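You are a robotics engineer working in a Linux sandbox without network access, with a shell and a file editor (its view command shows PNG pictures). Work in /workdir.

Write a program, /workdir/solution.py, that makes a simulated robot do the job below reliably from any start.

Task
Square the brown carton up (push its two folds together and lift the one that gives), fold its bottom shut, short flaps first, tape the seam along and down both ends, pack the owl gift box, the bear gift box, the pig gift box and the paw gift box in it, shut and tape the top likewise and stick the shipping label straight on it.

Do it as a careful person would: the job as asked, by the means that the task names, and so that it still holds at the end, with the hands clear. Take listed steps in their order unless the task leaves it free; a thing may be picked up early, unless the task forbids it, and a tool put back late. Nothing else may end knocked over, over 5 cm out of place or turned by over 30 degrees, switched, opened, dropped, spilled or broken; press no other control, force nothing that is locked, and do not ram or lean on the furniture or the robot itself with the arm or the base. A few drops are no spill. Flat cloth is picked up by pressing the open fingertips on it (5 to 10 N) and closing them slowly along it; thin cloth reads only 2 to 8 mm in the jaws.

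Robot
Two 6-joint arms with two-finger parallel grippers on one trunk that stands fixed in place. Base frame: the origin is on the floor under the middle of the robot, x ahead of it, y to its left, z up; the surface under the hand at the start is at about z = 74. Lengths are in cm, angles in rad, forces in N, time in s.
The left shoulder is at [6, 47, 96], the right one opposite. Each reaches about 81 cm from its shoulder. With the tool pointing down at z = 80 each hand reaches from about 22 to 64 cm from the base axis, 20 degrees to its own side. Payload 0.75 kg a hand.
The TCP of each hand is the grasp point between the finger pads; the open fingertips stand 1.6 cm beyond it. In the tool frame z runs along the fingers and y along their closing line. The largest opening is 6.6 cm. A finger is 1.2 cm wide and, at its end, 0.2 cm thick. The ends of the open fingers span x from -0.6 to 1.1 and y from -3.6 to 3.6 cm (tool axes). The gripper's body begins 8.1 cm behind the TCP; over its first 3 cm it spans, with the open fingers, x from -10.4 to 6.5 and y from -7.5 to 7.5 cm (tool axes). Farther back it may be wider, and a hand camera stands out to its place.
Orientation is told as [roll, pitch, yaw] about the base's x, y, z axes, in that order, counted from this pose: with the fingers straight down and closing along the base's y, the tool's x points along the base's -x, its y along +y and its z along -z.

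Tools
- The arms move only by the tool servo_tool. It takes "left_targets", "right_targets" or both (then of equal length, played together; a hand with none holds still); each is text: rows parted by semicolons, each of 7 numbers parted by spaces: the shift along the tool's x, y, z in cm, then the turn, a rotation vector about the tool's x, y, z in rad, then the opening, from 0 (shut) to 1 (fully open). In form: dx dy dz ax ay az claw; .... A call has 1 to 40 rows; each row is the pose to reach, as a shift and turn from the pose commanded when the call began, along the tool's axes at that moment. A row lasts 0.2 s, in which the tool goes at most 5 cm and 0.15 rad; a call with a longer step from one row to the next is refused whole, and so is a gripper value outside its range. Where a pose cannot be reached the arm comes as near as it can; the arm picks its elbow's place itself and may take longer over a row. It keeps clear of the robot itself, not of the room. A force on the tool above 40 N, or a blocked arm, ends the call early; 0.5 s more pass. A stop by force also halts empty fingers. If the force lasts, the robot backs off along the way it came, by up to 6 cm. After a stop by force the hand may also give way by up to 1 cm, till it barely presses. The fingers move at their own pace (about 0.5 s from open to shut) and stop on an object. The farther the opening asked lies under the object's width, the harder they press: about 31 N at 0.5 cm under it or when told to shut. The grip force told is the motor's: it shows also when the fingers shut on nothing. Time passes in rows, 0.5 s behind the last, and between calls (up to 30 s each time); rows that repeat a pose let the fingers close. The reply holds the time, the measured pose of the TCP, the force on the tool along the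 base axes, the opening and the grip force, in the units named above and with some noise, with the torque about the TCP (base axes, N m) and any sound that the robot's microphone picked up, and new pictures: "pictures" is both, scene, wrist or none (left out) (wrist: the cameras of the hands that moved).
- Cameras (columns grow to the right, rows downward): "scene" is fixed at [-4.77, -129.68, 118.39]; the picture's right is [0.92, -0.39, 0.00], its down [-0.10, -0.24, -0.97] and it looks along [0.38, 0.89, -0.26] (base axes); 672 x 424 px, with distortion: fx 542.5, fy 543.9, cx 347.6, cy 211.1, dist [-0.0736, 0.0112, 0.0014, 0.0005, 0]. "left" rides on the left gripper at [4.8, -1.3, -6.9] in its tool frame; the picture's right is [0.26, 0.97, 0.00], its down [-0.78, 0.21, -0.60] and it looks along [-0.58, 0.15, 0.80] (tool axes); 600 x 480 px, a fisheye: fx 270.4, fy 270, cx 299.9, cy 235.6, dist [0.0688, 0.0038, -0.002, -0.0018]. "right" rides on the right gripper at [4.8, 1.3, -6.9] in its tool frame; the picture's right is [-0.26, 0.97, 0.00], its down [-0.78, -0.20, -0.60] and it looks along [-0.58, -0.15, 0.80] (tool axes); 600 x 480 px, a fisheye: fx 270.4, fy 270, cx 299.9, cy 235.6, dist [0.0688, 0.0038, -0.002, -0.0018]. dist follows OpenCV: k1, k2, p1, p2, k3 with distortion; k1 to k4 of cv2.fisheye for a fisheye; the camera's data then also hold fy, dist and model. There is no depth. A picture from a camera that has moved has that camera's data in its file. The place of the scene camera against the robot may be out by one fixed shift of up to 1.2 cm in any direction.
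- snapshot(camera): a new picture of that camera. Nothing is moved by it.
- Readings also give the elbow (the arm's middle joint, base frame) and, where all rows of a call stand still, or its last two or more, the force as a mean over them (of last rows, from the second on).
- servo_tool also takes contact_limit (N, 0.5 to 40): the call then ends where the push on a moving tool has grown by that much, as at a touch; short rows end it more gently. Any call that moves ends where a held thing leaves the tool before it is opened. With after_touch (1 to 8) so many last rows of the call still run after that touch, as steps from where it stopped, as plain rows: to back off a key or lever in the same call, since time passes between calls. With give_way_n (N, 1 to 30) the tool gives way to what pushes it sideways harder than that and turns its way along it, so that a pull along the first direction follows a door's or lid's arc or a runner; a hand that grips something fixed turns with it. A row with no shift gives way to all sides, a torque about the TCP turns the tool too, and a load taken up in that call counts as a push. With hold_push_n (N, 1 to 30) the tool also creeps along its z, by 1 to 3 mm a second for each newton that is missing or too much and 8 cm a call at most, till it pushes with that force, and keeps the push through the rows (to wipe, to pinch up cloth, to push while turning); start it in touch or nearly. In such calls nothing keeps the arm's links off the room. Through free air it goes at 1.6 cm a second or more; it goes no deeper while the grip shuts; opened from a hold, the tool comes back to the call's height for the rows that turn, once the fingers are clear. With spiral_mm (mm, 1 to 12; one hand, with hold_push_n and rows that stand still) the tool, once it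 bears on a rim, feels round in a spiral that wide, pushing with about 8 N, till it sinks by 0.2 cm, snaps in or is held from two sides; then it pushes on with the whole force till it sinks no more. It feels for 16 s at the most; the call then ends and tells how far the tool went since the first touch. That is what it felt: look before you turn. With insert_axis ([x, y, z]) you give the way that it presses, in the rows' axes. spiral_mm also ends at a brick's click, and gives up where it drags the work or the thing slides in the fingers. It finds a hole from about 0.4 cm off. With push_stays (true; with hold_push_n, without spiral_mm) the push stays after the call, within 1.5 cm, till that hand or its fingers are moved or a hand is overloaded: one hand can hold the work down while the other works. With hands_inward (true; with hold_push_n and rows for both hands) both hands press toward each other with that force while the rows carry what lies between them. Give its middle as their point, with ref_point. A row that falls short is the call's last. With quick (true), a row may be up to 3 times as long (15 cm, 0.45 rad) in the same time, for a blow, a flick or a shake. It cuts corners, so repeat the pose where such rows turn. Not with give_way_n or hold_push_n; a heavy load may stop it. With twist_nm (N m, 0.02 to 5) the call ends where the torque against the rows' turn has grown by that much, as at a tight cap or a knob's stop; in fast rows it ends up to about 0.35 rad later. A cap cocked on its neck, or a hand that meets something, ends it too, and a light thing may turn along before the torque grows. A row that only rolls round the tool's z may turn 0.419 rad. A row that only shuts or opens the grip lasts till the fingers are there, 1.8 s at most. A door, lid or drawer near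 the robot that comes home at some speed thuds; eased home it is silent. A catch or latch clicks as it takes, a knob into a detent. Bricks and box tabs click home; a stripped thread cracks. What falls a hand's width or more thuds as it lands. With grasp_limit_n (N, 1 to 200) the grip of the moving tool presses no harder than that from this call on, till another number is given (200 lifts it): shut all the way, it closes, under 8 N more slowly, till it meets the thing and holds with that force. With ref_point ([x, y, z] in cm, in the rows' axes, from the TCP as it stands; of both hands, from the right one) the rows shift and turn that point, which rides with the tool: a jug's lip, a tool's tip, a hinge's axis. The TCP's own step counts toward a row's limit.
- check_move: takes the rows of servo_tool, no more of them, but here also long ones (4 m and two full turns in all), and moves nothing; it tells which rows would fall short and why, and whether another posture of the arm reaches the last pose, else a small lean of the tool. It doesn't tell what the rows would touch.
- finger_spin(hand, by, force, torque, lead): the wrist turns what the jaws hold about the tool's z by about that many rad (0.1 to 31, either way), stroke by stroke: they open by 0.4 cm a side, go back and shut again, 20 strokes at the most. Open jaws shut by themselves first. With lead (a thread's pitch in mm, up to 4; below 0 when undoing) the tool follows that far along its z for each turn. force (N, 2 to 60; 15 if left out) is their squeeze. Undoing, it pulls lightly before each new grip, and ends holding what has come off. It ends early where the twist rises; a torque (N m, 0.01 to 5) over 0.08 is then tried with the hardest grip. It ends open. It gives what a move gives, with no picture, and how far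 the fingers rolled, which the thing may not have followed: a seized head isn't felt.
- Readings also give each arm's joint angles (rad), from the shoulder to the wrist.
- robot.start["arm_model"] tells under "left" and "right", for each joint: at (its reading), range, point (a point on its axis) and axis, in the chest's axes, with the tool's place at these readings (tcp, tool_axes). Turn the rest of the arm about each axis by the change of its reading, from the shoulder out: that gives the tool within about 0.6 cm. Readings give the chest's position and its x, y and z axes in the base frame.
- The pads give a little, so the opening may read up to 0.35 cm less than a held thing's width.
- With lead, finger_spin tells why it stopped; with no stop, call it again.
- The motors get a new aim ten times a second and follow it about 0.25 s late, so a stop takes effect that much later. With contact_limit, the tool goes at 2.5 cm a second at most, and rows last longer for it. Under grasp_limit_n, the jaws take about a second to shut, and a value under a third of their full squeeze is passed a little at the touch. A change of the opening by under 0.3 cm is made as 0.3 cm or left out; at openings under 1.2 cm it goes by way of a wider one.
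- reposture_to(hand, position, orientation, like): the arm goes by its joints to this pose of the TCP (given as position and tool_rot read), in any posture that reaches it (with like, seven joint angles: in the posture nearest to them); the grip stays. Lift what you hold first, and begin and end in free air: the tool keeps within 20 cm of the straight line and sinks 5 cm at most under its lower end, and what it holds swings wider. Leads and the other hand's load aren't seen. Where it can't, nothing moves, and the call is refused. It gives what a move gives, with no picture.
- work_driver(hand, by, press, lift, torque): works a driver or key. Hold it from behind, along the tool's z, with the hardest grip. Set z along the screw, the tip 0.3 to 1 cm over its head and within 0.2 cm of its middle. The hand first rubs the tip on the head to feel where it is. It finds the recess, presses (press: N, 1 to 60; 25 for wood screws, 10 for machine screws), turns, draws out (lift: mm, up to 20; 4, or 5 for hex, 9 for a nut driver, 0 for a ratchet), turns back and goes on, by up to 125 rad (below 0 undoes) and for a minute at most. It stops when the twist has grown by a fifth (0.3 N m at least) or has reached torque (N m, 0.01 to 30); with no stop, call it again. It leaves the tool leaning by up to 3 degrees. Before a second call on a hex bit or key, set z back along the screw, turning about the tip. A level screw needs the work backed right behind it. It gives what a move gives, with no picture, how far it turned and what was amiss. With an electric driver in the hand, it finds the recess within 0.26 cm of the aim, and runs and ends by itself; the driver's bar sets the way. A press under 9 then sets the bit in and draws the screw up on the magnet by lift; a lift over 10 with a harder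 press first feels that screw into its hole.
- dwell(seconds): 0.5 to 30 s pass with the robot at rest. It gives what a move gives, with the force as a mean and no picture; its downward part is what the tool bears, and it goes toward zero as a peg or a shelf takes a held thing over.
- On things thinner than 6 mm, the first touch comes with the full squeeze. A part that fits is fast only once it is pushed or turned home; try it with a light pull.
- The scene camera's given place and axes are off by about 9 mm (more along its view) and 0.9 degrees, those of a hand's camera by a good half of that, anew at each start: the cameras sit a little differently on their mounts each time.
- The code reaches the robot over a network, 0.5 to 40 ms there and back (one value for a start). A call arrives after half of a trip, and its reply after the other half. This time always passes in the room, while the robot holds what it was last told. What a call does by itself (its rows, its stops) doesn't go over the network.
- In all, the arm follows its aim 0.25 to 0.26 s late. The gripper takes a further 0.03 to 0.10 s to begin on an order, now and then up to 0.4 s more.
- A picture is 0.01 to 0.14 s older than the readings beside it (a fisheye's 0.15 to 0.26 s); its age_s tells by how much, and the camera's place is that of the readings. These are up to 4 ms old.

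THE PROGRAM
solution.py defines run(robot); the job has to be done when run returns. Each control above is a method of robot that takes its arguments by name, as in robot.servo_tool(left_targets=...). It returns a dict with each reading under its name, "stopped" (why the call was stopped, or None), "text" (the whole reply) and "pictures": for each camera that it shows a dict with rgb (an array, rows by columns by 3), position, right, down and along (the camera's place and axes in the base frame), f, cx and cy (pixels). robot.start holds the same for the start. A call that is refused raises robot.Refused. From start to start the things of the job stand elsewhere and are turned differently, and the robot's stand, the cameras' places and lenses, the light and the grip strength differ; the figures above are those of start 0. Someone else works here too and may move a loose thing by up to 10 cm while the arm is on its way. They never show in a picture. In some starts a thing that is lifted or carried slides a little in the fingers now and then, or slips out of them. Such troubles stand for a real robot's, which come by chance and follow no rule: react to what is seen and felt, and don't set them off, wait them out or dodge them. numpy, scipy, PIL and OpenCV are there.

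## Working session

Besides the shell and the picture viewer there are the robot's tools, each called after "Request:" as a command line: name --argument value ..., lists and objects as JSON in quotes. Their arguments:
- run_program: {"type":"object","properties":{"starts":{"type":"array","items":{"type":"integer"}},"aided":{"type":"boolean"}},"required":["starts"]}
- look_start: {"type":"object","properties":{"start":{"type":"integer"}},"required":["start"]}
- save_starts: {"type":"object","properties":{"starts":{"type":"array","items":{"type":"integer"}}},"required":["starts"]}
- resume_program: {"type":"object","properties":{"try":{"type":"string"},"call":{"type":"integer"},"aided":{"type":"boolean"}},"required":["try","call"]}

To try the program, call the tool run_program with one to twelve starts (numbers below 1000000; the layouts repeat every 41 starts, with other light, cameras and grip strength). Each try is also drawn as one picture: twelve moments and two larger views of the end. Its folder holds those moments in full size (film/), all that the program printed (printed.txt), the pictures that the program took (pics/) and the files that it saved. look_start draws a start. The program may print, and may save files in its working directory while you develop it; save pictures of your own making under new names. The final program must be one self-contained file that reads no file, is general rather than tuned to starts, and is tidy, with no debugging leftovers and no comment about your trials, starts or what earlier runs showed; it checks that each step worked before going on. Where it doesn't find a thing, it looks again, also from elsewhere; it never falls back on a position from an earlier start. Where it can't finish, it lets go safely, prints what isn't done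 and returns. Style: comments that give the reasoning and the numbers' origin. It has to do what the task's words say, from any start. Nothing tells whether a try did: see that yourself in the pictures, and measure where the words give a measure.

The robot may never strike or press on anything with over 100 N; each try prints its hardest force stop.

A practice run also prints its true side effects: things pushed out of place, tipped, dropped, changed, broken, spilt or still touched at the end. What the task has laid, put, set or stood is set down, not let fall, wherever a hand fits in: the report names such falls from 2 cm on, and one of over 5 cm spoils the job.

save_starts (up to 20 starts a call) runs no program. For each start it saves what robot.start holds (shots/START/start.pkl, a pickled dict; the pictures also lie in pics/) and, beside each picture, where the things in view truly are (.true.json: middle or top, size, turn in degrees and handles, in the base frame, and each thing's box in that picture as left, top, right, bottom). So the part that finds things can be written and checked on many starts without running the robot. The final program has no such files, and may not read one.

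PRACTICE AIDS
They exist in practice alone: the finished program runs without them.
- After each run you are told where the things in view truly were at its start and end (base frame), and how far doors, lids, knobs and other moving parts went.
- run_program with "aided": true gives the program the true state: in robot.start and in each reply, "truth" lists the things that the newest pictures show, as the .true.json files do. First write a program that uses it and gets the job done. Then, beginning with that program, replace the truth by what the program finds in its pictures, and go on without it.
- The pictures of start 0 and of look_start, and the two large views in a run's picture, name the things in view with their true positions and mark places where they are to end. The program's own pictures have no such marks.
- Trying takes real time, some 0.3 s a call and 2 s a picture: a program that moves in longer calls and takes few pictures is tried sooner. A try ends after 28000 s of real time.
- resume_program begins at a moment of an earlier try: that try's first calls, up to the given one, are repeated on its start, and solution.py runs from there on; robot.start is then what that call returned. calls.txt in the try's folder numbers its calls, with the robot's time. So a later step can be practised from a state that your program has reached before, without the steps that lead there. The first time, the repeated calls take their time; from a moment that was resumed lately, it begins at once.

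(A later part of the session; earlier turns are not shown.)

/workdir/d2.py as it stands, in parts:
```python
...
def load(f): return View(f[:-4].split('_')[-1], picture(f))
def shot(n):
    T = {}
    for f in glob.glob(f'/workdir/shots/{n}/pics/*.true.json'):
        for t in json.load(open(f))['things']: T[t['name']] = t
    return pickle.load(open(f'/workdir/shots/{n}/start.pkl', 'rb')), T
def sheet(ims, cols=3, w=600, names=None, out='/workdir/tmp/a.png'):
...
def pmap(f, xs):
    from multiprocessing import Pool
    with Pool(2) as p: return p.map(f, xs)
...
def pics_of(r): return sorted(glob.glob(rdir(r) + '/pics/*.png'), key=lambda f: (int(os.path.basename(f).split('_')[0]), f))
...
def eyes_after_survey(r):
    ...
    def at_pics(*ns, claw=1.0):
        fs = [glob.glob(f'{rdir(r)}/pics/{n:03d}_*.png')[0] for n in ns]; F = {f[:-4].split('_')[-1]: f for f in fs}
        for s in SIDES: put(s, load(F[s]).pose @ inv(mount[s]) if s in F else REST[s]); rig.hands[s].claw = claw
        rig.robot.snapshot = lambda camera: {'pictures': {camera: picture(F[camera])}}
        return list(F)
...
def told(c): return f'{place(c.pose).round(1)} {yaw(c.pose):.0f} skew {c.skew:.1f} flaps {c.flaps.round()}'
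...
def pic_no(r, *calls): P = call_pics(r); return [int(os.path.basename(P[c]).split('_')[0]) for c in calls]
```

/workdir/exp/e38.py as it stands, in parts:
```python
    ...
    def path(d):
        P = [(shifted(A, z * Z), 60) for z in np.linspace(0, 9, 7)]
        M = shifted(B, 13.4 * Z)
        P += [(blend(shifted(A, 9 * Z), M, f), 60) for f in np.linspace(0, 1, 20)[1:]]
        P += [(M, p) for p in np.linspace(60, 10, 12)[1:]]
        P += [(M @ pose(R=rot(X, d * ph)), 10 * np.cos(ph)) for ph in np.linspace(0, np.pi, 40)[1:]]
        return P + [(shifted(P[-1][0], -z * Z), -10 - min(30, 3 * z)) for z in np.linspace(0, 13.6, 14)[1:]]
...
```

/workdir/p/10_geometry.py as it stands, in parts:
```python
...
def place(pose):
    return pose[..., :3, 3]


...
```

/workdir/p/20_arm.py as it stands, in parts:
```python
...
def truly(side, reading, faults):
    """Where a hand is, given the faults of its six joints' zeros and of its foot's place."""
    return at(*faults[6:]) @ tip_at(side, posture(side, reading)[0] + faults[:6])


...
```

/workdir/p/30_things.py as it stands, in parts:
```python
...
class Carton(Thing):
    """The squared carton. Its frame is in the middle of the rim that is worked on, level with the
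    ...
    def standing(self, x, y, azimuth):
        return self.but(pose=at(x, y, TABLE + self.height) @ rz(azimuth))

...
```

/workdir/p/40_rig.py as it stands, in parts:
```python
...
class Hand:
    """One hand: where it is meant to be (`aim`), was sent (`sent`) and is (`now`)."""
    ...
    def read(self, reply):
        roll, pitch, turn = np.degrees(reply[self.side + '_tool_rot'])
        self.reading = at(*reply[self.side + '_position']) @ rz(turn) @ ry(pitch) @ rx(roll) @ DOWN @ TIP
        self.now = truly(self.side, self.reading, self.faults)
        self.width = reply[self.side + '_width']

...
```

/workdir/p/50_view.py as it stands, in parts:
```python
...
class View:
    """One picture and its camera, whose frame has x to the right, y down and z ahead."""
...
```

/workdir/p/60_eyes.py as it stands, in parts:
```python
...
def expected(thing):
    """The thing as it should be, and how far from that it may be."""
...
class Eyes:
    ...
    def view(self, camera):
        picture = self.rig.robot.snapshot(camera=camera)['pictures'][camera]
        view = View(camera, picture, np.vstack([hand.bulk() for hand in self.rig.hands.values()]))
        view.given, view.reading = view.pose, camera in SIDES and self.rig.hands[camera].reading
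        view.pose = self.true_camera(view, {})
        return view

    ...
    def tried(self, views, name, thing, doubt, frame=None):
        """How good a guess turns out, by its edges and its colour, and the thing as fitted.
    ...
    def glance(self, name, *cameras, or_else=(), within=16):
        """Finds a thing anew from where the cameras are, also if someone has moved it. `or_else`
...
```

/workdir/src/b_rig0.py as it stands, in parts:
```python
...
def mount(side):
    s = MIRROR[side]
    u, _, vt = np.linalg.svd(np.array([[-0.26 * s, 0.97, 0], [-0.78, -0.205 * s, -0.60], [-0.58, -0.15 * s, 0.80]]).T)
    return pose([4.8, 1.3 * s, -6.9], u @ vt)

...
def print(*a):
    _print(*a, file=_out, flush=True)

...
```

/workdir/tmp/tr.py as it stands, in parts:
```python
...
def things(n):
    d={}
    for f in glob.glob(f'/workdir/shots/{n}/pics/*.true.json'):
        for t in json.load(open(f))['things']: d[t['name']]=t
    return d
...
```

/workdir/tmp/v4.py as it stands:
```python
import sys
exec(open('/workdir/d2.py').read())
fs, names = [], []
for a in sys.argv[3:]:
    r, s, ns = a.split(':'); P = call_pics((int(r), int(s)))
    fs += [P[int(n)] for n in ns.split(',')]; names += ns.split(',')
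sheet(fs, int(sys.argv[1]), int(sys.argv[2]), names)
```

```bash
cd /workdir && cat tmp/k8.py; sed -n 172,200p d2.py; grep -n "def plan_bend" -A42 p/70_plans.py; grep -n "def plan_slide" -A26 p/70_plans.py
```

```text
exec(open('/workdir/d2.py').read())
r = (146, 238); P = call_pics(r); _p = pics_of
pics_of = lambda r: _p(r)[:3] + [f for c, f in P.items() if c >= 50]
E = eyes_after_survey(r); print([h.faults.round(1) for h in E.rig.hands.values()], E.scene.edge)
def eyes_after_survey(r):
    f = f'/workdir/tmp/eyes{r[0]}_{r[1]}.pkl'
    if not os.path.exists(f):
        E = replay_survey(r)
        pickle.dump((E.mounts, E.casts, {s: h.faults for s, h in E.rig.hands.items()}, {k: freeze(v) for k, v in E.scene.things.items()}, E.scene.edge, E.scene.bare), open(f, 'wb'))
    S = shot(0)[0]; rig = Rig(SimpleNamespace(start=S), Scene()); E = Eyes(rig)
    mount = {s: inv(rig.hands[s].reading) @ View(s, S['pictures'][s]).pose for s in SIDES}
    E.mounts, E.casts, faults, things, E.scene.edge, E.scene.bare = pickle.load(open(f, 'rb'))
    E.scene.things.update({k: thaw(v) for k, v in things.items()})
    for s in SIDES: rig.hands[s].faults = faults[s]
    rig.wait = lambda s: 0
    def put(s, pose): h = rig.hands[s]; h.reading = pose; h.now = h.aim = truly(s, pose, h.faults)
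    def at_pics(*ns, claw=1.0):
        fs = [glob.glob(f'{rdir(r)}/pics/{n:03d}_*.png')[0] for n in ns]; F = {f[:-4].split('_')[-1]: f for f in fs}
        for s in SIDES: put(s, load(F[s]).pose @ inv(mount[s]) if s in F else REST[s]); rig.hands[s].claw = claw
        rig.robot.snapshot = lambda camera: {'pictures': {camera: picture(F[camera])}}
        return list(F)
    E.at_pics = at_pics
    return E
def told(c): return f'{place(c.pose).round(1)} {yaw(c.pose):.0f} skew {c.skew:.1f} flaps {c.flaps.round()}'
def call_pics(r):
    L = [l.split() for l in open(rdir(r) + '/calls.txt')]
    return dict(zip([int(l[0]) for l in L if l[3] == 'snapshot'], pics_of(r)[3:]))
def pic_no(r, *calls): P = call_pics(r); return [int(os.path.basename(P[c]).split('_')[0]) for c in calls]
250:def plan_bend(scene, carton, pair, angle):
251-    """The hands push opposite flaps along one line, so that the light carton stays where it is.
252-    Pushes that are 2 cm out of line are enough to shear it flat."""
253-    # Past 90 degrees a finger that leans more would bear on the rim.
254-    lean = 10 if angle < 0 else 42 if angle <= 90 else 0
255-    o = options(lean=lean + vec(0, -12, 8), tilt=(0, -15, 15, -28, 28, -40, 40), roll=ALL_ROUND)
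256-    cost = ((o.lean - lean) / 15) ** 2 + (o.tilt / 35) ** 2 + (o.roll % 90) / 200
257-    # A flap that is bent outward bears with its edge on the finger, 1.7 cm behind the tip.
258-    hands = at(0, 1.7 * sin(o.tilt) * (angle < 0)) @ pointing(0, o.lean, o.roll, o.tilt)
259-    panels = [block for i, block in enumerate(carton.blocks()) if i not in pair]
260-    blocks = scene.blocks('carton') + worked_on(panels, 3)
261-    creases = carton.pose @ carton.but(skew=0).creases  # a flap that is led askew may catch on the rim
262-    leftness = norm(place(creases) - SHOULDER[RIGHT]) - norm(place(creases) - SHOULDER[LEFT])
263-    pair = sorted(pair, key=lambda flap: -leftness[flap])
264-
265-    def plans(aside):
266-        return best_pair(*(
267-            scene.ranked(side, creases[flaps[0]] @ at(0, aside * MIRROR[side]) @ flap_way(*carton.flaps[flaps], angle)
268-                         @ hands, 0, blocks, o, cost + aside ** 2 / 6, enough=1.5, count=30)
269-            for side, flaps in zip(SIDES, (pair, pair[::-1]))))
270-
271-    best = plans(0)
272-    for aside in (2, -2):
273-        if total_cost(best) > aside ** 2 / 3 + 0.5:
274-            best = min(best, plans(aside), key=total_cost)
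275-    return best
276-
277-
278-def plan_slide(scene, carton, goal, side=RIGHT, beside=NOTHING):
279-    """One flap is pinched down to its crease, and the carton is led over the table by it."""
280-    standing = [i for i in range(4) if abs(carton.flaps[i]) < 55]
281-    expect(standing, 'no flap stands up to lead the carton by')
282-    o = options(flap=standing, roll=(90, -90), tilt=(0, -15, 15), short=(0.8, 2.5))
283-    flap = o.flap.astype(int)
284-    share = vec(0, 0, 0.25, 0.5, 0.75, 1, 1)
285-    track = (at(*np.outer(place(goal.pose) - place(carton.pose), share)) @ carton.pose
286-             @ rz(share * wrap(yaw(goal.pose) - yaw(carton.pose), 180)))
287-    creases = track @ carton.creases[flap] @ ry(carton.flaps[flap])
288-    paths = creases @ at(z=o.short + vec(10, 0, 0, 0, 0, 0, 10)) @ pointing(0, 0, o.roll, o.tilt)
289-    cost = (o.tilt / 20) ** 2 + o.short / 2 + (carton.flaps[flap] / 40) ** 2
290-    edge = Block(creases @ at(z=FLAP / 2 - 1.5), vec(0.2, WIDTH, FLAP / 2), 9)
291-    return scene.best(side, paths, 0.6, scene.blocks('carton') + [edge], o, cost, beside=beside)
292-
278:def plan_slide(scene, carton, goal, side=RIGHT, beside=NOTHING):
279-    """One flap is pinched down to its crease, and the carton is led over the table by it."""
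280-    standing = [i for i in range(4) if abs(carton.flaps[i]) < 55]
281-    expect(standing, 'no flap stands up to lead the carton by')
282-    o = options(flap=standing, roll=(90, -90), tilt=(0, -15, 15), short=(0.8, 2.5))
283-    flap = o.flap.astype(int)
284-    share = vec(0, 0, 0.25, 0.5, 0.75, 1, 1)
285-    track = (at(*np.outer(place(goal.pose) - place(carton.pose), share)) @ carton.pose
286-             @ rz(share * wrap(yaw(goal.pose) - yaw(carton.pose), 180)))
287-    creases = track @ carton.creases[flap] @ ry(carton.flaps[flap])
288-    paths = creases @ at(z=o.short + vec(10, 0, 0, 0, 0, 0, 10)) @ pointing(0, 0, o.roll, o.tilt)
289-    cost = (o.tilt / 20) ** 2 + o.short / 2 + (carton.flaps[flap] / 40) ** 2
290-    edge = Block(creases @ at(z=FLAP / 2 - 1.5), vec(0.2, WIDTH, FLAP / 2), 9)
291-    return scene.best(side, paths, 0.6, scene.blocks('carton') + [edge], o, cost, beside=beside)
292-
293-
294-# ---- Taping
295-
296-# The nose-heavy gun may swivel in the fingers until its handle rests against the palm. So the
297-# hand takes it leaning most of that way, and the carton is taped where both leans are in reach.
298-GUN_HANG, GUN_STOP = 43, 60
299-
300-
301-def gun_grip(hang):
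302-    """The hand in the gun's frame: at the front of the handle, which is nearest to its balance,
303-    and with the camera toward the nose, so that the handle has room to swivel up."""
304-    return at(4.85) @ pointing(0, hang, 180) @ PAD
```

```bash
cd /workdir && export OMP_NUM_THREADS=1 OPENBLAS_NUM_THREADS=1 && cat > tmp/m1.py <<'E'
exec(open('/workdir/d2.py').read())
r = (146, 238)
E = eyes_after_survey(r)
def one(calls):
    cams = E.at_pics(*pic_no(r, *calls)); out = []
    views = [E.view(c) for c in cams]
    for sk in (0, -12, -24, -36):
        E.scene.things['carton'] = Carton(None, skew=sk).standing(40.5, -4.4, 121)
        ok = E.glance('carton', *cams)
        g = E.tried(views, 'carton', *expected(E.scene.things['carton']))
        out.append(f'{calls} {sk} {ok} {g.merit:.2f} {told(g.thing)}')
    return '\n'.join(out)
for o in pmap(one, [(214, 215), (219, 220), (229, 230), (234, 235, 236), (243, 244), (279, 280)]): print(o)
E
time python3 tmp/m1.py
```

```text
(214, 215) 0 True 0.79 [40.8 -5.3 92.2] 121 skew -0.8 flaps [ 0. -4. -1. -2.]
(214, 215) -12 True 0.79 [40.7 -5.3 92.2] 121 skew -0.9 flaps [-1. -4. -1.  1.]
(214, 215) -24 True 0.75 [40.7 -5.3 92.2] 121 skew -0.6 flaps [ 15.  -5. -17.  -0.]
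(214, 215) -36 False 0.47 [40.2 -2.  92.1] 122 skew -33.9 flaps [ 6.  3. -0.  3.]
(219, 220) 0 True 0.75 [41.2 -5.3 92.1] 121 skew -1.6 flaps [-0. -2. -2.  0.]
(219, 220) -12 True 0.71 [41.6 -6.2 92.2] 121 skew -9.1 flaps [ 1. -4. -2.  1.]
(219, 220) -24 False 0.58 [40.7 -5.3 92.3] 121 skew -17.7 flaps [-10. -11.  -0.   0.]
(219, 220) -36 False 0.52 [40.1 -4.8 92.5] 121 skew -22.4 flaps [-10.  -5.  -4.   1.]
(229, 230) 0 True 0.90 [40.6 -4.6 92.3] 121 skew -5.8 flaps [-1. -3. -1. -2.]
(229, 230) -12 True 0.89 [40.6 -4.6 92.3] 121 skew -6.5 flaps [ 2. -4. -1.  0.]
(229, 230) -24 True 0.90 [40.6 -4.6 92.2] 121 skew -6.7 flaps [ 2. -4. -1. -0.]
(229, 230) -36 False 0.51 [40.2 -1.  92. ] 121 skew -32.4 flaps [ 9.  1. -0.  3.]
(234, 235, 236) 0 True 0.85 [40.6 -4.  92.2] 120 skew -6.6 flaps [ 1. -0.  0. -1.]
(234, 235, 236) -12 True 0.85 [40.5 -4.  92.2] 120 skew -6.6 flaps [ 1. -0.  0. -1.]
(234, 235, 236) -24 True 0.85 [40.6 -4.  92.3] 120 skew -6.6 flaps [ 0.  0.  1. -1.]
(234, 235, 236) -36 True 0.85 [40.6 -4.  92.3] 120 skew -6.6 flaps [-0. -0.  1. -1.]
(243, 244) 0 False 0.30 [39.1 -0.8 92.1] 121 skew 0.9 flaps [ 1. -7. -0. -9.]
(243, 244) -12 True 1.00 [ 46.7 -11.2  92.3] 177 skew -27.5 flaps [ 1. -0. -4. -1.]
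(243, 244) -24 True 1.01 [ 46.8 -11.1  92.3] 177 skew -27.1 flaps [ 2.  0. -3. -1.]
(243, 244) -36 True 1.00 [ 46.8 -11.1  92.3] 177 skew -27.4 flaps [ 2.  1. -3. -2.]
(279, 280) 0 True 0.70 [38.9 -2.3 92.5] 121 skew -1.7 flaps [ 1. -1. -2. 11.]
(279, 280) -12 True 0.91 [40.8 -4.1 92.3] 121 skew -25.2 flaps [-3. -0. -3. -3.]
(279, 280) -24 True 0.88 [40.8 -4.1 92.3] 121 skew -25.0 flaps [-2.  0. -3. -3.]
(279, 280) -36 True 0.86 [40.9 -4.1 92.3] 121 skew -24.9 flaps [-2.  0. -3. -2.]
real	1m12.589s
user	2m7.228s
sys	0m1.980s
```

```bash
cd /workdir && cat add_trace.py add_b1.py; grep -n "def flap_way" -B3 -A18 p/70_plans.py; python3 mkf.py 146 238 230 5 5 'Carton(None,skew=-6).standing(40.5,-4.4,121)' add_trace.py add_b1.py; sed -n 236,240p runs/146_start238/calls.txt | cut -c1-1500
```

```text
_send0 = Rig.send
def send_traced(self, commands, **limits):
    f = sys._getframe(); names = []
    while f: names.append(f.f_code.co_name); f = f.f_back
    if names[1:3] != ['move', 'bend']: return _send0(self, commands, **limits)
    n = len(commands[LEFT])
    for a in [0] + list(range(6, n, 3)):
        b = 6 if a == 0 else a + 3
        try: _send0(self, {s: c[a:b] for s, c in commands.items()}, **limits)
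        finally:
            self.robot.snapshot(camera='scene'); tr = truth_of('carton', self.scene.things['carton'])
            say(' r%d' % b, np.r_[place(tr.pose)[:2], yaw(tr.pose)], np.r_[tr.skew, tr.flaps].round().astype(int), *[x for h in self.hands.values() for x in (place(inv(tr.pose) @ h.now), 'm', h.miss @ tr.pose[:3, :3])])
    return False
import sys
Rig.send = send_traced
def attempt1(self, title, step):
    try: step(); return True
    except self.troubles as t: print(t); return False
Job.attempt = attempt1

def fold_short(self):
    self.eyes.find('carton', LEFT); self.bend(SHORT, 90, 5, 58); raise SystemError('enough')
Job.fold_short = fold_short
_reach = Job.reach
def reach(self, *a, **k):
    r = _reach(self, *a, **k); say(*map(tell, r)); return r
Job.reach = reach
226-
227-# ---- Flaps
228-
229:def flap_way(flap, other, angle):
230-    """A fingertip's way from above and beside a flap round its crease, in the crease's frame. It
231-    goes nearer to the crease as the flap turns in, not to run off it.
232-
233-    If the two flaps stand unlike, pushing both would shove the carton aside. Then the one that is
234-    further in goes first, and pins the carton down for the other."""
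235-    if angle < 0:
236-        stages = np.linspace(max(flap, other), angle, 4)
237-    elif min(flap, other) > 45 or abs(flap - other) < 15:
238-        stages = np.linspace(min(flap, other, 50), angle, 4)
239-    else:
240-        stages = (min(flap, 50), 90, 90, angle) if flap > other else (flap, flap, 90, angle)
241-    angles = np.interp(np.linspace(0, 3, 10), range(4), stages)
242-    radii = np.interp(angles * np.sign(angle), (-45, 0, 45, 90, 130), (7, 6.3, 6.3, 5.3, 4.8))
243-    ends = vec(FLAP, radii[0]) * sin(angles[0])
244-    beside = ends.min() - 2.7 if angle > 0 else ends.max() + 2.9
245-    above = max(FLAP * cos(flap) + 3, FLAP * cos(other) + 3, 7)
246-    return at(np.r_[beside, beside, radii * sin(angles)], 0,
247-              np.r_[above, radii[0] * cos(angles[0]), radii * cos(angles)])
folding [40.  -4.  92.1] 120 skew 0.0 flaps [0. 0. 0. 0.] taping [ 38.  -14.   92.1] 135 skew 0.0 flaps [0. 0. 0. 0.] packing [38.   8.  84.3] 95 skew 0.0 flaps [-20. -20. -45. -45.]
236 457.6 s snapshot
237 464.3 s servo_tool
238 469.8 s dwell
239 473.7 s servo_tool
240 478.7 s servo_tool
```

Request:
resume_program --try "146_start238" --call 230 --aided true

```text
start 238: the program ran to its end; ended at 489 s after 33 calls; force stops 0; side effects: none; picture: runs/153_start238/film.png
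truly, at the start (base frame, cm): brown carton middle [44.2, -8.0, 74.2], turned -87.0 degrees; owl gift box middle [47.0, 10.3, 76.1], turned -109.0 degrees; brown carton inside top [39.8, -8.2, 82.3], turned -87.0 degrees; bear gift box middle [46.0, 27.2, 75.6], turned -94.0 degrees; pig gift box middle [33.8, 32.4, 75.7], turned -167.0 degrees; paw gift box middle [35.0, 10.5, 75.4], turned -122.0 degrees; shipping label middle [56.9, 24.3, 81.5], turned -97.0 degrees; brown carton left bottom flap middle [35.4, -5.4, 74.8], turned to 0.0 degrees (shut 90.0, open 0.0); brown carton front bottom flap middle [35.1, -8.4, 74.2], turned to 0.0 degrees (shut 90.0, open 0.0); brown carton left wall middle [44.1, -5.0, 74.8], turned to 2.0 degrees (shut 90.0, open 0.0); brown carton back bottom flap middle [35.9, -24.4, 75.1], turned to 0.0 degrees (shut 90.0, open 0.0); brown carton back wall middle [45.0, -24.0, 75.1], turned to 178.0 degrees (shut 90.0, open 0.0); brown carton right bottom flap middle [36.4, -27.4, 74.5], turned to -0.0 degrees (shut 90.0, open 0.0); brown carton left top flap middle [52.8, -4.6, 74.8], turned to 0.0 degrees (shut 90.0, open 0.0); brown carton front top flap middle [53.4, -7.6, 74.2], turned to 0.0 degrees (shut 90.0, open 0.0); brown carton back top flap middle [54.1, -23.5, 75.1], turned to 0.0 degrees (shut 90.0, open 0.0)
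truly, at the end (base frame, cm): brown carton middle [47.4, -0.4, 87.1], turned 121.0 degrees; owl gift box middle [47.8, 41.7, 76.1], turned -100.0 degrees; brown carton inside top [40.4, -4.7, 91.6], turned 121.0 degrees; bear gift box middle [47.9, 29.9, 75.6], turned -80.0 degrees; pig gift box middle [33.8, 32.4, 75.7], turned -167.0 degrees; paw gift box middle [59.5, 39.5, 75.4], turned -179.0 degrees; shipping label middle [56.9, 24.3, 81.5], turned -97.0 degrees; brown carton right bottom flap middle [36.1, 2.2, 94.1], turned to 56.6 degrees (shut 90.0, open 0.0); brown carton back bottom flap middle [33.0, -8.4, 96.3], turned to -1.5 degrees (shut 90.0, open 0.0); brown carton front bottom flap middle [47.5, -0.4, 96.3], turned to -1.5 degrees (shut 90.0, open 0.0); brown carton right wall middle [34.4, 5.1, 87.1], turned to 87.6 degrees (shut 90.0, open 0.0); brown carton left bottom flap middle [44.4, -11.0, 94.1], turned to 55.8 degrees (shut 90.0, open 0.0); brown carton back wall middle [33.1, -8.4, 87.1], turned to 92.4 degrees (shut 90.0, open 0.0); brown carton left wall middle [46.0, -14.0, 87.1], turned to 87.6 degrees (shut 90.0, open 0.0); brown carton right top flap middle [34.4, 5.2, 78.4], turned to 0.0 degrees (shut 90.0, open 0.0); brown carton back top flap middle [33.1, -8.4, 78.0], turned to 0.2 degrees (shut 90.0, open 0.0)
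truly, parts that move: brown carton left bottom flap turns from 90 (shut) to 0 (open) degrees: 0 at the start, 0 to 96.3 on the way, 55.8 at the end; brown carton front bottom flap turns from 90 (shut) to 0 (open) degrees: 0 at the start, -4.5 to 1.1 on the way, -1.5 at the end; brown carton left wall turns from 90 (shut) to 0 (open) degrees: 2 at the start, 2 to 135 on the way, 87.6 at the end; brown carton back bottom flap turns from 90 (shut) to 0 (open) degrees: 0 at the start, -6.4 to 0 on the way, -1.5 at the end; brown carton back wall turns from 90 (shut) to 0 (open) degrees: 178 at the start, 45 to 178 on the way, 92.4 at the end; brown carton right bottom flap turns from 90 (shut) to 0 (open) degrees: -0 at the start, -0 to 97.9 on the way, 56.6 at the end; brown carton left top flap turns from 90 (shut) to 0 (open) degrees: 0 at the start, 0 to 0 on the way, -0 at the end; brown carton front top flap turns from 90 (shut) to 0 (open) degrees: 0 at the start, 0 to 1.1 on the way, 0.6 at the end
```

```bash
cd /workdir && cat runs/153_start238/out.txt | cut -c1-220; python3 tmp/v4.py 3 600 146:238:234,235,236,243,244
```

```text
  444 == 5 fold the short bottom flaps
  446 #0 see carton ls 0.91 err [ 0.4 -0.3  0.1 -0. ] [-1  1 -3 -2  1] true [ 40.2  -4.4  92.1 120.9] [-6  0  0  1 -1]
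  460 #1 see carton lrs 0.90 err [ 0.3  0.4  0.1 -0.4] [-1  0 -1  0  0] true [ 40.2  -4.4  92.1 120.9] [-6  0  0  1 -1]
  460 bend/l 1.4 finger-0x16x18@11 lean=42 tilt=0 roll=90 bend/r 1.6 finger-0x16x18@11 lean=42 tilt=0 roll=135
  464  r6 [ 40.2  -4.4 120.9] [-6  0  0  1 -1] [13.6 -0.6  6. ] m [ 7.6 -0.1  6.2] [-13.3  -0.3   5.5] m [-7.6  0.1  5.8]
  466  r9 [ 40.3  -4.4 121.3] [-6  5  3  1 -1] [11.2 -0.6  6. ] m [ 5.1 -0.1  6.2] [-11.   -0.3   5.7] m [-5.4  0.1  6. ]
  467  r12 [ 40.4  -4.6 122. ] [-6 18 15  1 -1] [ 9.7 -0.9  5.8] m [ 3.4 -0.3  6. ] [-9.6 -0.2  5.5] m [-4.2  0.1  5.7]
  468  r15 [ 40.3  -4.6 122.1] [-6 34 31 -1 -1] [ 8.2 -0.8  4.9] m [ 1.9 -0.2  5.2] [-7.9 -0.3  4.8] m [-2.4  0.   5.1]
  469  r18 [ 40.3  -4.6 121.8] [-5 50 46 -2 -3] [ 6.9 -0.7  3.8] m [ 0.6 -0.   4.1] [-6.6 -0.4  3.8] m [-1.1  0.   4.1]
  470  r21 [ 40.3  -4.6 121.8] [-5 62 61 -4 -5] [ 6.1 -0.6  2.7] m [-0.2  0.   3. ] [-5.7 -0.4  2.6] m [-0.2 -0.   2.9]
  471  r24 [ 40.2  -4.4 121.3] [-3 81 81 -2 -2] [ 5.9 -0.8  0.8] m [-0.2 -0.2  1.1] [-5.1 -0.4  0.9] m [0.6 0.1 1.2]
  472  r27 [ 40.2  -4.4 121.1] [-2 97 96 -2 -2] [ 6.2 -0.7 -0.6] m [ 0.2 -0.1 -0.4] [-5.6 -0.4 -0.4] m [ 0.2 -0.  -0.1]
  489 #2 BAD carton ls 0.91 err [ 0.6 -0.   0.3 -0.1] [ -1   0 -12   1  -2] true [ 40.2  -4.4  92.1 121.3] [-2 57 56 -2 -2]
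  489 SystemError('enough') < go:2966 fold_short:3014
  489 real 430 s, 18 calls, 16 pictures
```

View /workdir/tmp/a.png

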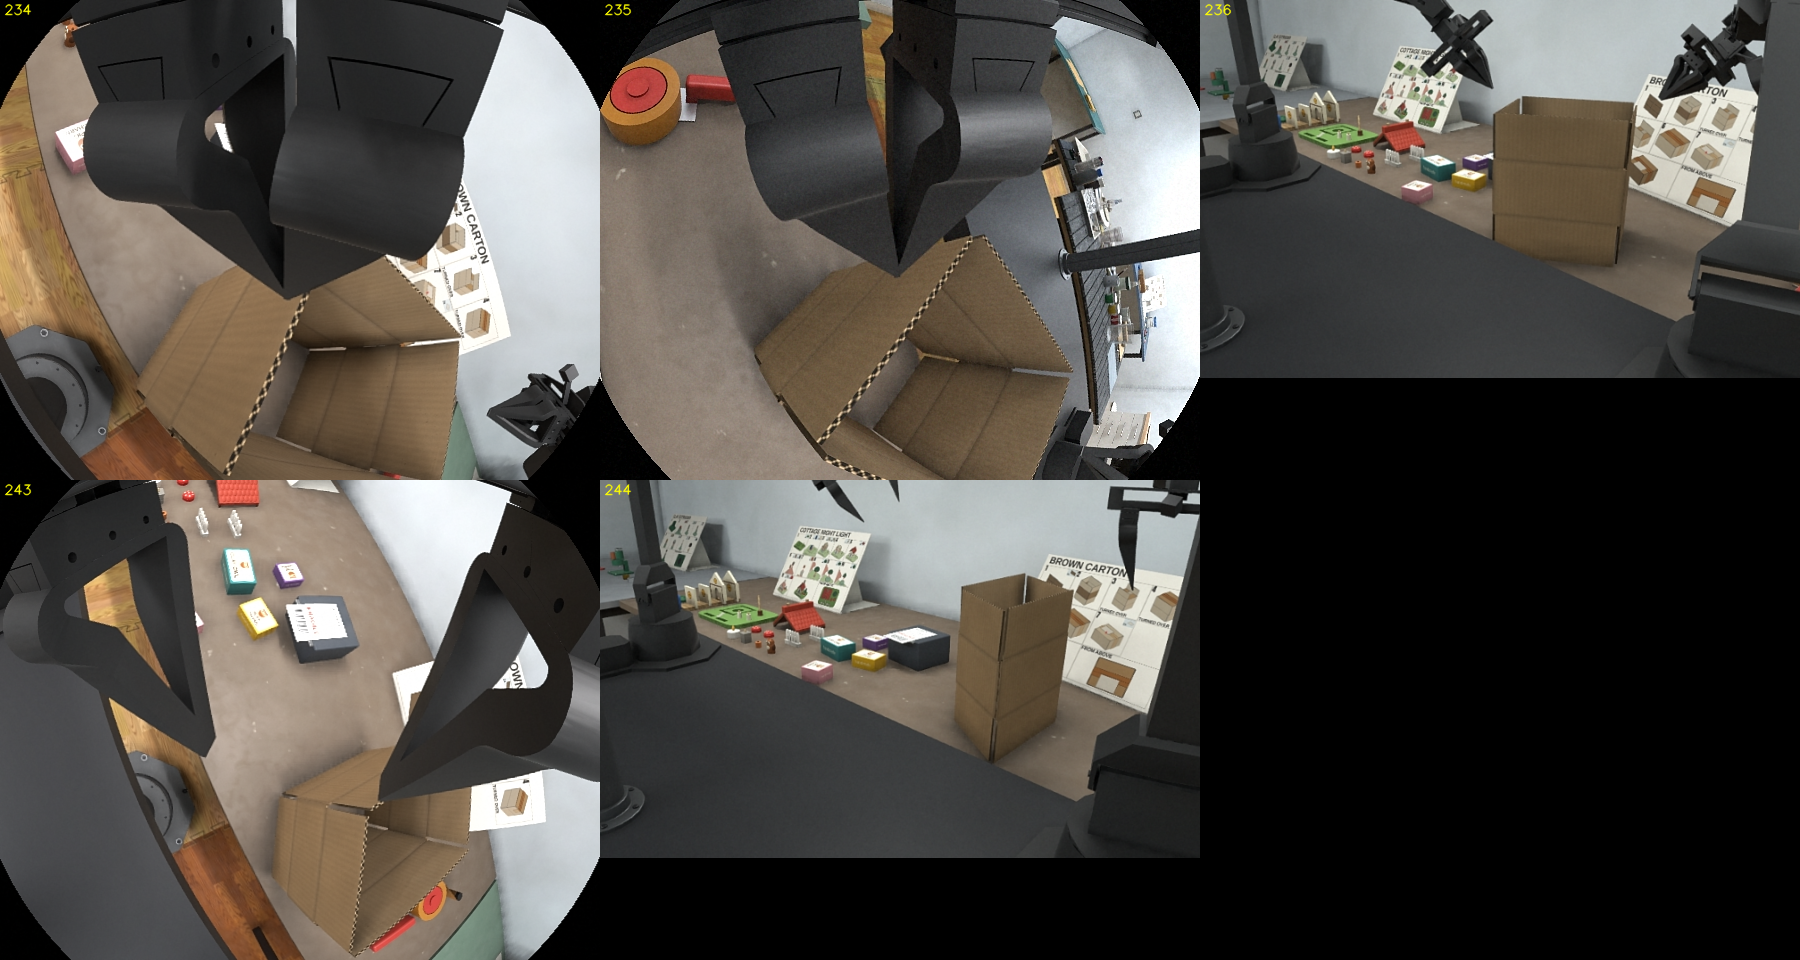

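```bash
cd /workdir && cat peek.py peek2.py | head -40; cp peek.py solution.py
```

```text
import numpy as np
def run(robot):
    S = robot.start; o = open('out.txt', 'w')
    for s in ('left', 'right'): print(s, S[s + '_position'], S[s + '_tool_rot'], S[s + '_wrist_force'], S[s + '_width'], file=o)
    T = {}
    for c in ('scene', 'right', 'left'):
        t = robot.snapshot(camera=c)['truth']; T.update({x['name']: x for x in (t['things'] if isinstance(t, dict) else t)})
    for k in ('brown carton right wall', 'brown carton left wall'):
        if k in T: print({a: T[k].get(a) for a in ('centre', 'pivot', 'axis', 'now')}, file=o)
import numpy as np
from scipy.spatial.transform import Rotation as R
DOWN = np.diag([-1., 1, -1])
MODE = 'level'
def run(robot):
    S = robot.start; o = open('out.txt', 'w')
    def tell(S, tag, cams=('scene',)):
        T = {}
        for c in cams:
            t = robot.snapshot(camera=c)['truth']; T.update({x['name']: x for x in (t['things'] if isinstance(t, dict) else t)})
        print(tag, *[(S[s + '_position'], S[s + '_wrist_force']) for s in ('left', 'right')], file=o)
        for k in ('brown carton right wall', 'brown carton left wall'):
            if k in T: print('    ', k[13:], [T[k].get(a) for a in ('centre', 'pivot', 'axis', 'now')], file=o)
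        o.flush(); return T
    T = tell(S, 'start', ('scene', 'left', 'right'))
    print([k for k in T if 'carton' in k], T.get('brown carton'), file=o)
    def go(side, d, n=2):
        M = R.from_euler('xyz', S[side + '_tool_rot']).as_matrix() @ DOWN
        v = M.T @ np.array(d)
        return robot.servo_tool(**{side + '_targets': ';'.join('%f %f %f 0 0 0 0' % tuple(v * (i + 1) / n) for i in range(n))})
    ax = np.array(T['brown carton right wall']['axis']); y = np.cross([0, 0, 1], ax); y *= np.sign(y[1])
    for i in range(10):
        r = go('left', y * 1.5); tell(r, f'step {i}', ('scene', 'left') if i % 3 == 2 else ('scene',))
```

Request:
resume_program --try "146_start238" --call 237 --aided true

```text
start 238: the program ran to its end; ended at 464 s after 3 calls; force stops 0; side effects: pk carton back is still touched; pk carton right bottom is still touched; picture: runs/154_start238/film.png
truly, at the start (base frame, cm): brown carton middle [44.2, -8.0, 74.2], turned -87.0 degrees; owl gift box middle [47.0, 10.3, 76.1], turned -109.0 degrees; brown carton inside top [39.8, -8.2, 82.3], turned -87.0 degrees; bear gift box middle [46.0, 27.2, 75.6], turned -94.0 degrees; pig gift box middle [33.8, 32.4, 75.7], turned -167.0 degrees; paw gift box middle [35.0, 10.5, 75.4], turned -122.0 degrees; shipping label middle [56.9, 24.3, 81.5], turned -97.0 degrees; brown carton left bottom flap middle [35.4, -5.4, 74.8], turned to 0.0 degrees (shut 90.0, open 0.0); brown carton front bottom flap middle [35.1, -8.4, 74.2], turned to 0.0 degrees (shut 90.0, open 0.0); brown carton left wall middle [44.1, -5.0, 74.8], turned to 2.0 degrees (shut 90.0, open 0.0); brown carton back bottom flap middle [35.9, -24.4, 75.1], turned to 0.0 degrees (shut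 90.0, open 0.0); brown carton back wall middle [45.0, -24.0, 75.1], turned to 178.0 degrees (shut 90.0, open 0.0); brown carton right bottom flap middle [36.4, -27.4, 74.5], turned to -0.0 degrees (shut 90.0, open 0.0); brown carton left top flap middle [52.8, -4.6, 74.8], turned to 0.0 degrees (shut 90.0, open 0.0); brown carton front top flap middle [53.4, -7.6, 74.2], turned to 0.0 degrees (shut 90.0, open 0.0); brown carton back top flap middle [54.1, -23.5, 75.1], turned to 0.0 degrees (shut 90.0, open 0.0)
truly, at the end (base frame, cm): brown carton middle [49.2, -0.9, 85.9], turned -179.0 degrees; owl gift box middle [47.8, 41.7, 76.1], turned -100.0 degrees; brown carton inside top [49.3, -6.5, 93.3], turned -179.0 degrees; bear gift box middle [47.9, 29.9, 75.6], turned -80.0 degrees; pig gift box middle [33.8, 32.4, 75.7], turned -167.0 degrees; paw gift box middle [59.5, 39.5, 75.4], turned -179.0 degrees; shipping label middle [56.9, 24.3, 81.5], turned -97.0 degrees; brown carton right bottom flap middle [31.6, -1.9, 95.8], turned to 1.6 degrees (shut 90.0, open 0.0); brown carton back wall middle [36.2, -9.9, 89.8], turned to 144.9 degrees (shut 90.0, open 0.0); brown carton right wall middle [31.6, -5.4, 87.8], turned to 35.1 degrees (shut 90.0, open 0.0); brown carton back bottom flap middle [36.2, -6.2, 98.2], turned to -1.3 degrees (shut 90.0, open 0.0); brown carton left wall middle [53.8, -5.3, 87.9], turned to 35.1 degrees (shut 90.0, open 0.0); brown carton front bottom flap middle [49.1, 2.9, 94.2], turned to -1.3 degrees (shut 90.0, open 0.0); brown carton back top flap middle [36.3, -13.6, 81.5], turned to -0.4 degrees (shut 90.0, open 0.0); brown carton left bottom flap middle [53.7, -1.7, 95.9], turned to 1.4 degrees (shut 90.0, open 0.0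); brown carton left top flap middle [53.9, -9.0, 80.0], turned to -1.4 degrees (shut 90.0, open 0.0)
truly, parts that move: brown carton left bottom flap turns from 90 (shut) to 0 (open) degrees: 0 at the start, 0 to 1.4 on the way, 1.4 at the end; brown carton front bottom flap turns from 90 (shut) to 0 (open) degrees: 0 at the start, -1.3 to 1.1 on the way, -1.3 at the end; brown carton left wall turns from 90 (shut) to 0 (open) degrees: 2 at the start, 2 to 84.1 on the way, 35.1 at the end; brown carton back bottom flap turns from 90 (shut) to 0 (open) degrees: 0 at the start, -1.3 to 0 on the way, -1.3 at the end; brown carton back wall turns from 90 (shut) to 0 (open) degrees: 178 at the start, 95.9 to 178 on the way, 144.9 at the end; brown carton right bottom flap turns from 90 (shut) to 0 (open) degrees: -0 at the start, -0 to 1.6 on the way, 1.6 at the end; brown carton left top flap turns from 90 (shut) to 0 (open) degrees: 0 at the start, -1.4 to 0 on the way, -1.4 at the end; brown carton front top flap turns from 90 (shut) to 0 (open) degrees: 0 at the start, 0 to 0 on the way, 0 at the end
```

```bash
cd /workdir && cat runs/154_start238/out.txt; export OMP_NUM_THREADS=1; cat > tmp/m2.py <<'E'
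exec(open('/workdir/d2.py').read())
r = (146, 238)
E = eyes_after_survey(r)
C = at(40.2, -4.4, 92.1) @ rz(120.9)
E.at_pics(*pic_no(r, 234, 235, 236))
print('orig start', [place(inv(C) @ h.now).round(1) for h in E.rig.hands.values()], [h.faults.round(1) for h in E.rig.hands.values()])
fs = pics_of((154, 238)); print([os.path.basename(f) for f in fs])
S = shot(0)[0]; mount = {s: inv(Hand(s, S).reading) @ View(s, S['pictures'][s]).pose for s in SIDES}
for rr in ((154, 238), (153, 238)):
  for f in pics_of(rr):
    s = f[:-4].split('_')[-1]
    if s in SIDES: print(rr, os.path.basename(f), place(inv(C) @ truly(s, load(f).pose @ inv(mount[s]), E.rig.hands[s].faults)).round(1))
sheet(fs[-3:], 3, 600)
E
python3 tmp/m2.py
```

```text
left [36.62, 2.09, 92.05] [-0.71, -0.016, 0.513] [0.0, -0.1, 1.7] 0.0
right [43.79, -10.84, 92.04] [-0.537, 0.492, -1.892] [0.3, -1.1, 1.1] 0.0
{'centre': [31.6, -5.4, 87.8], 'pivot': [38.2, -1.3, 86.0], 'axis': [-0.01, 0.41, 0.91], 'now': 35.1}
{'centre': [53.8, -5.3, 87.9], 'pivot': [47.2, -9.5, 89.7], 'axis': [-0.01, 0.41, 0.91], 'now': 35.1}
orig start [array([14.1, -0.4, 10.8]), array([-14.8,  -0. ,  10.2])] [array([ 0.6,  0.5, -0.6, -0.7,  0.7,  2.7,  0.5,  0.6,  0. ]), array([-1. , -0.1,  0.5,  1. , -0.3,  2.5, -0.4,  1. ,  0.1])]
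['275_scene.png', '276_right.png', '277_left.png']
(154, 238) 276_right.png [-5.8 -0.1 -1.2]
(154, 238) 277_left.png [ 6.5 -0.2 -1.4]
(153, 238) 268_left.png [ 5.5  0.9 12.7]
(153, 238) 273_left.png [13.8 -0.3 11. ]
(153, 238) 274_right.png [-14.7  -0.   10.5]
(153, 238) 297_left.png [15.3  3.4 20.9]
```

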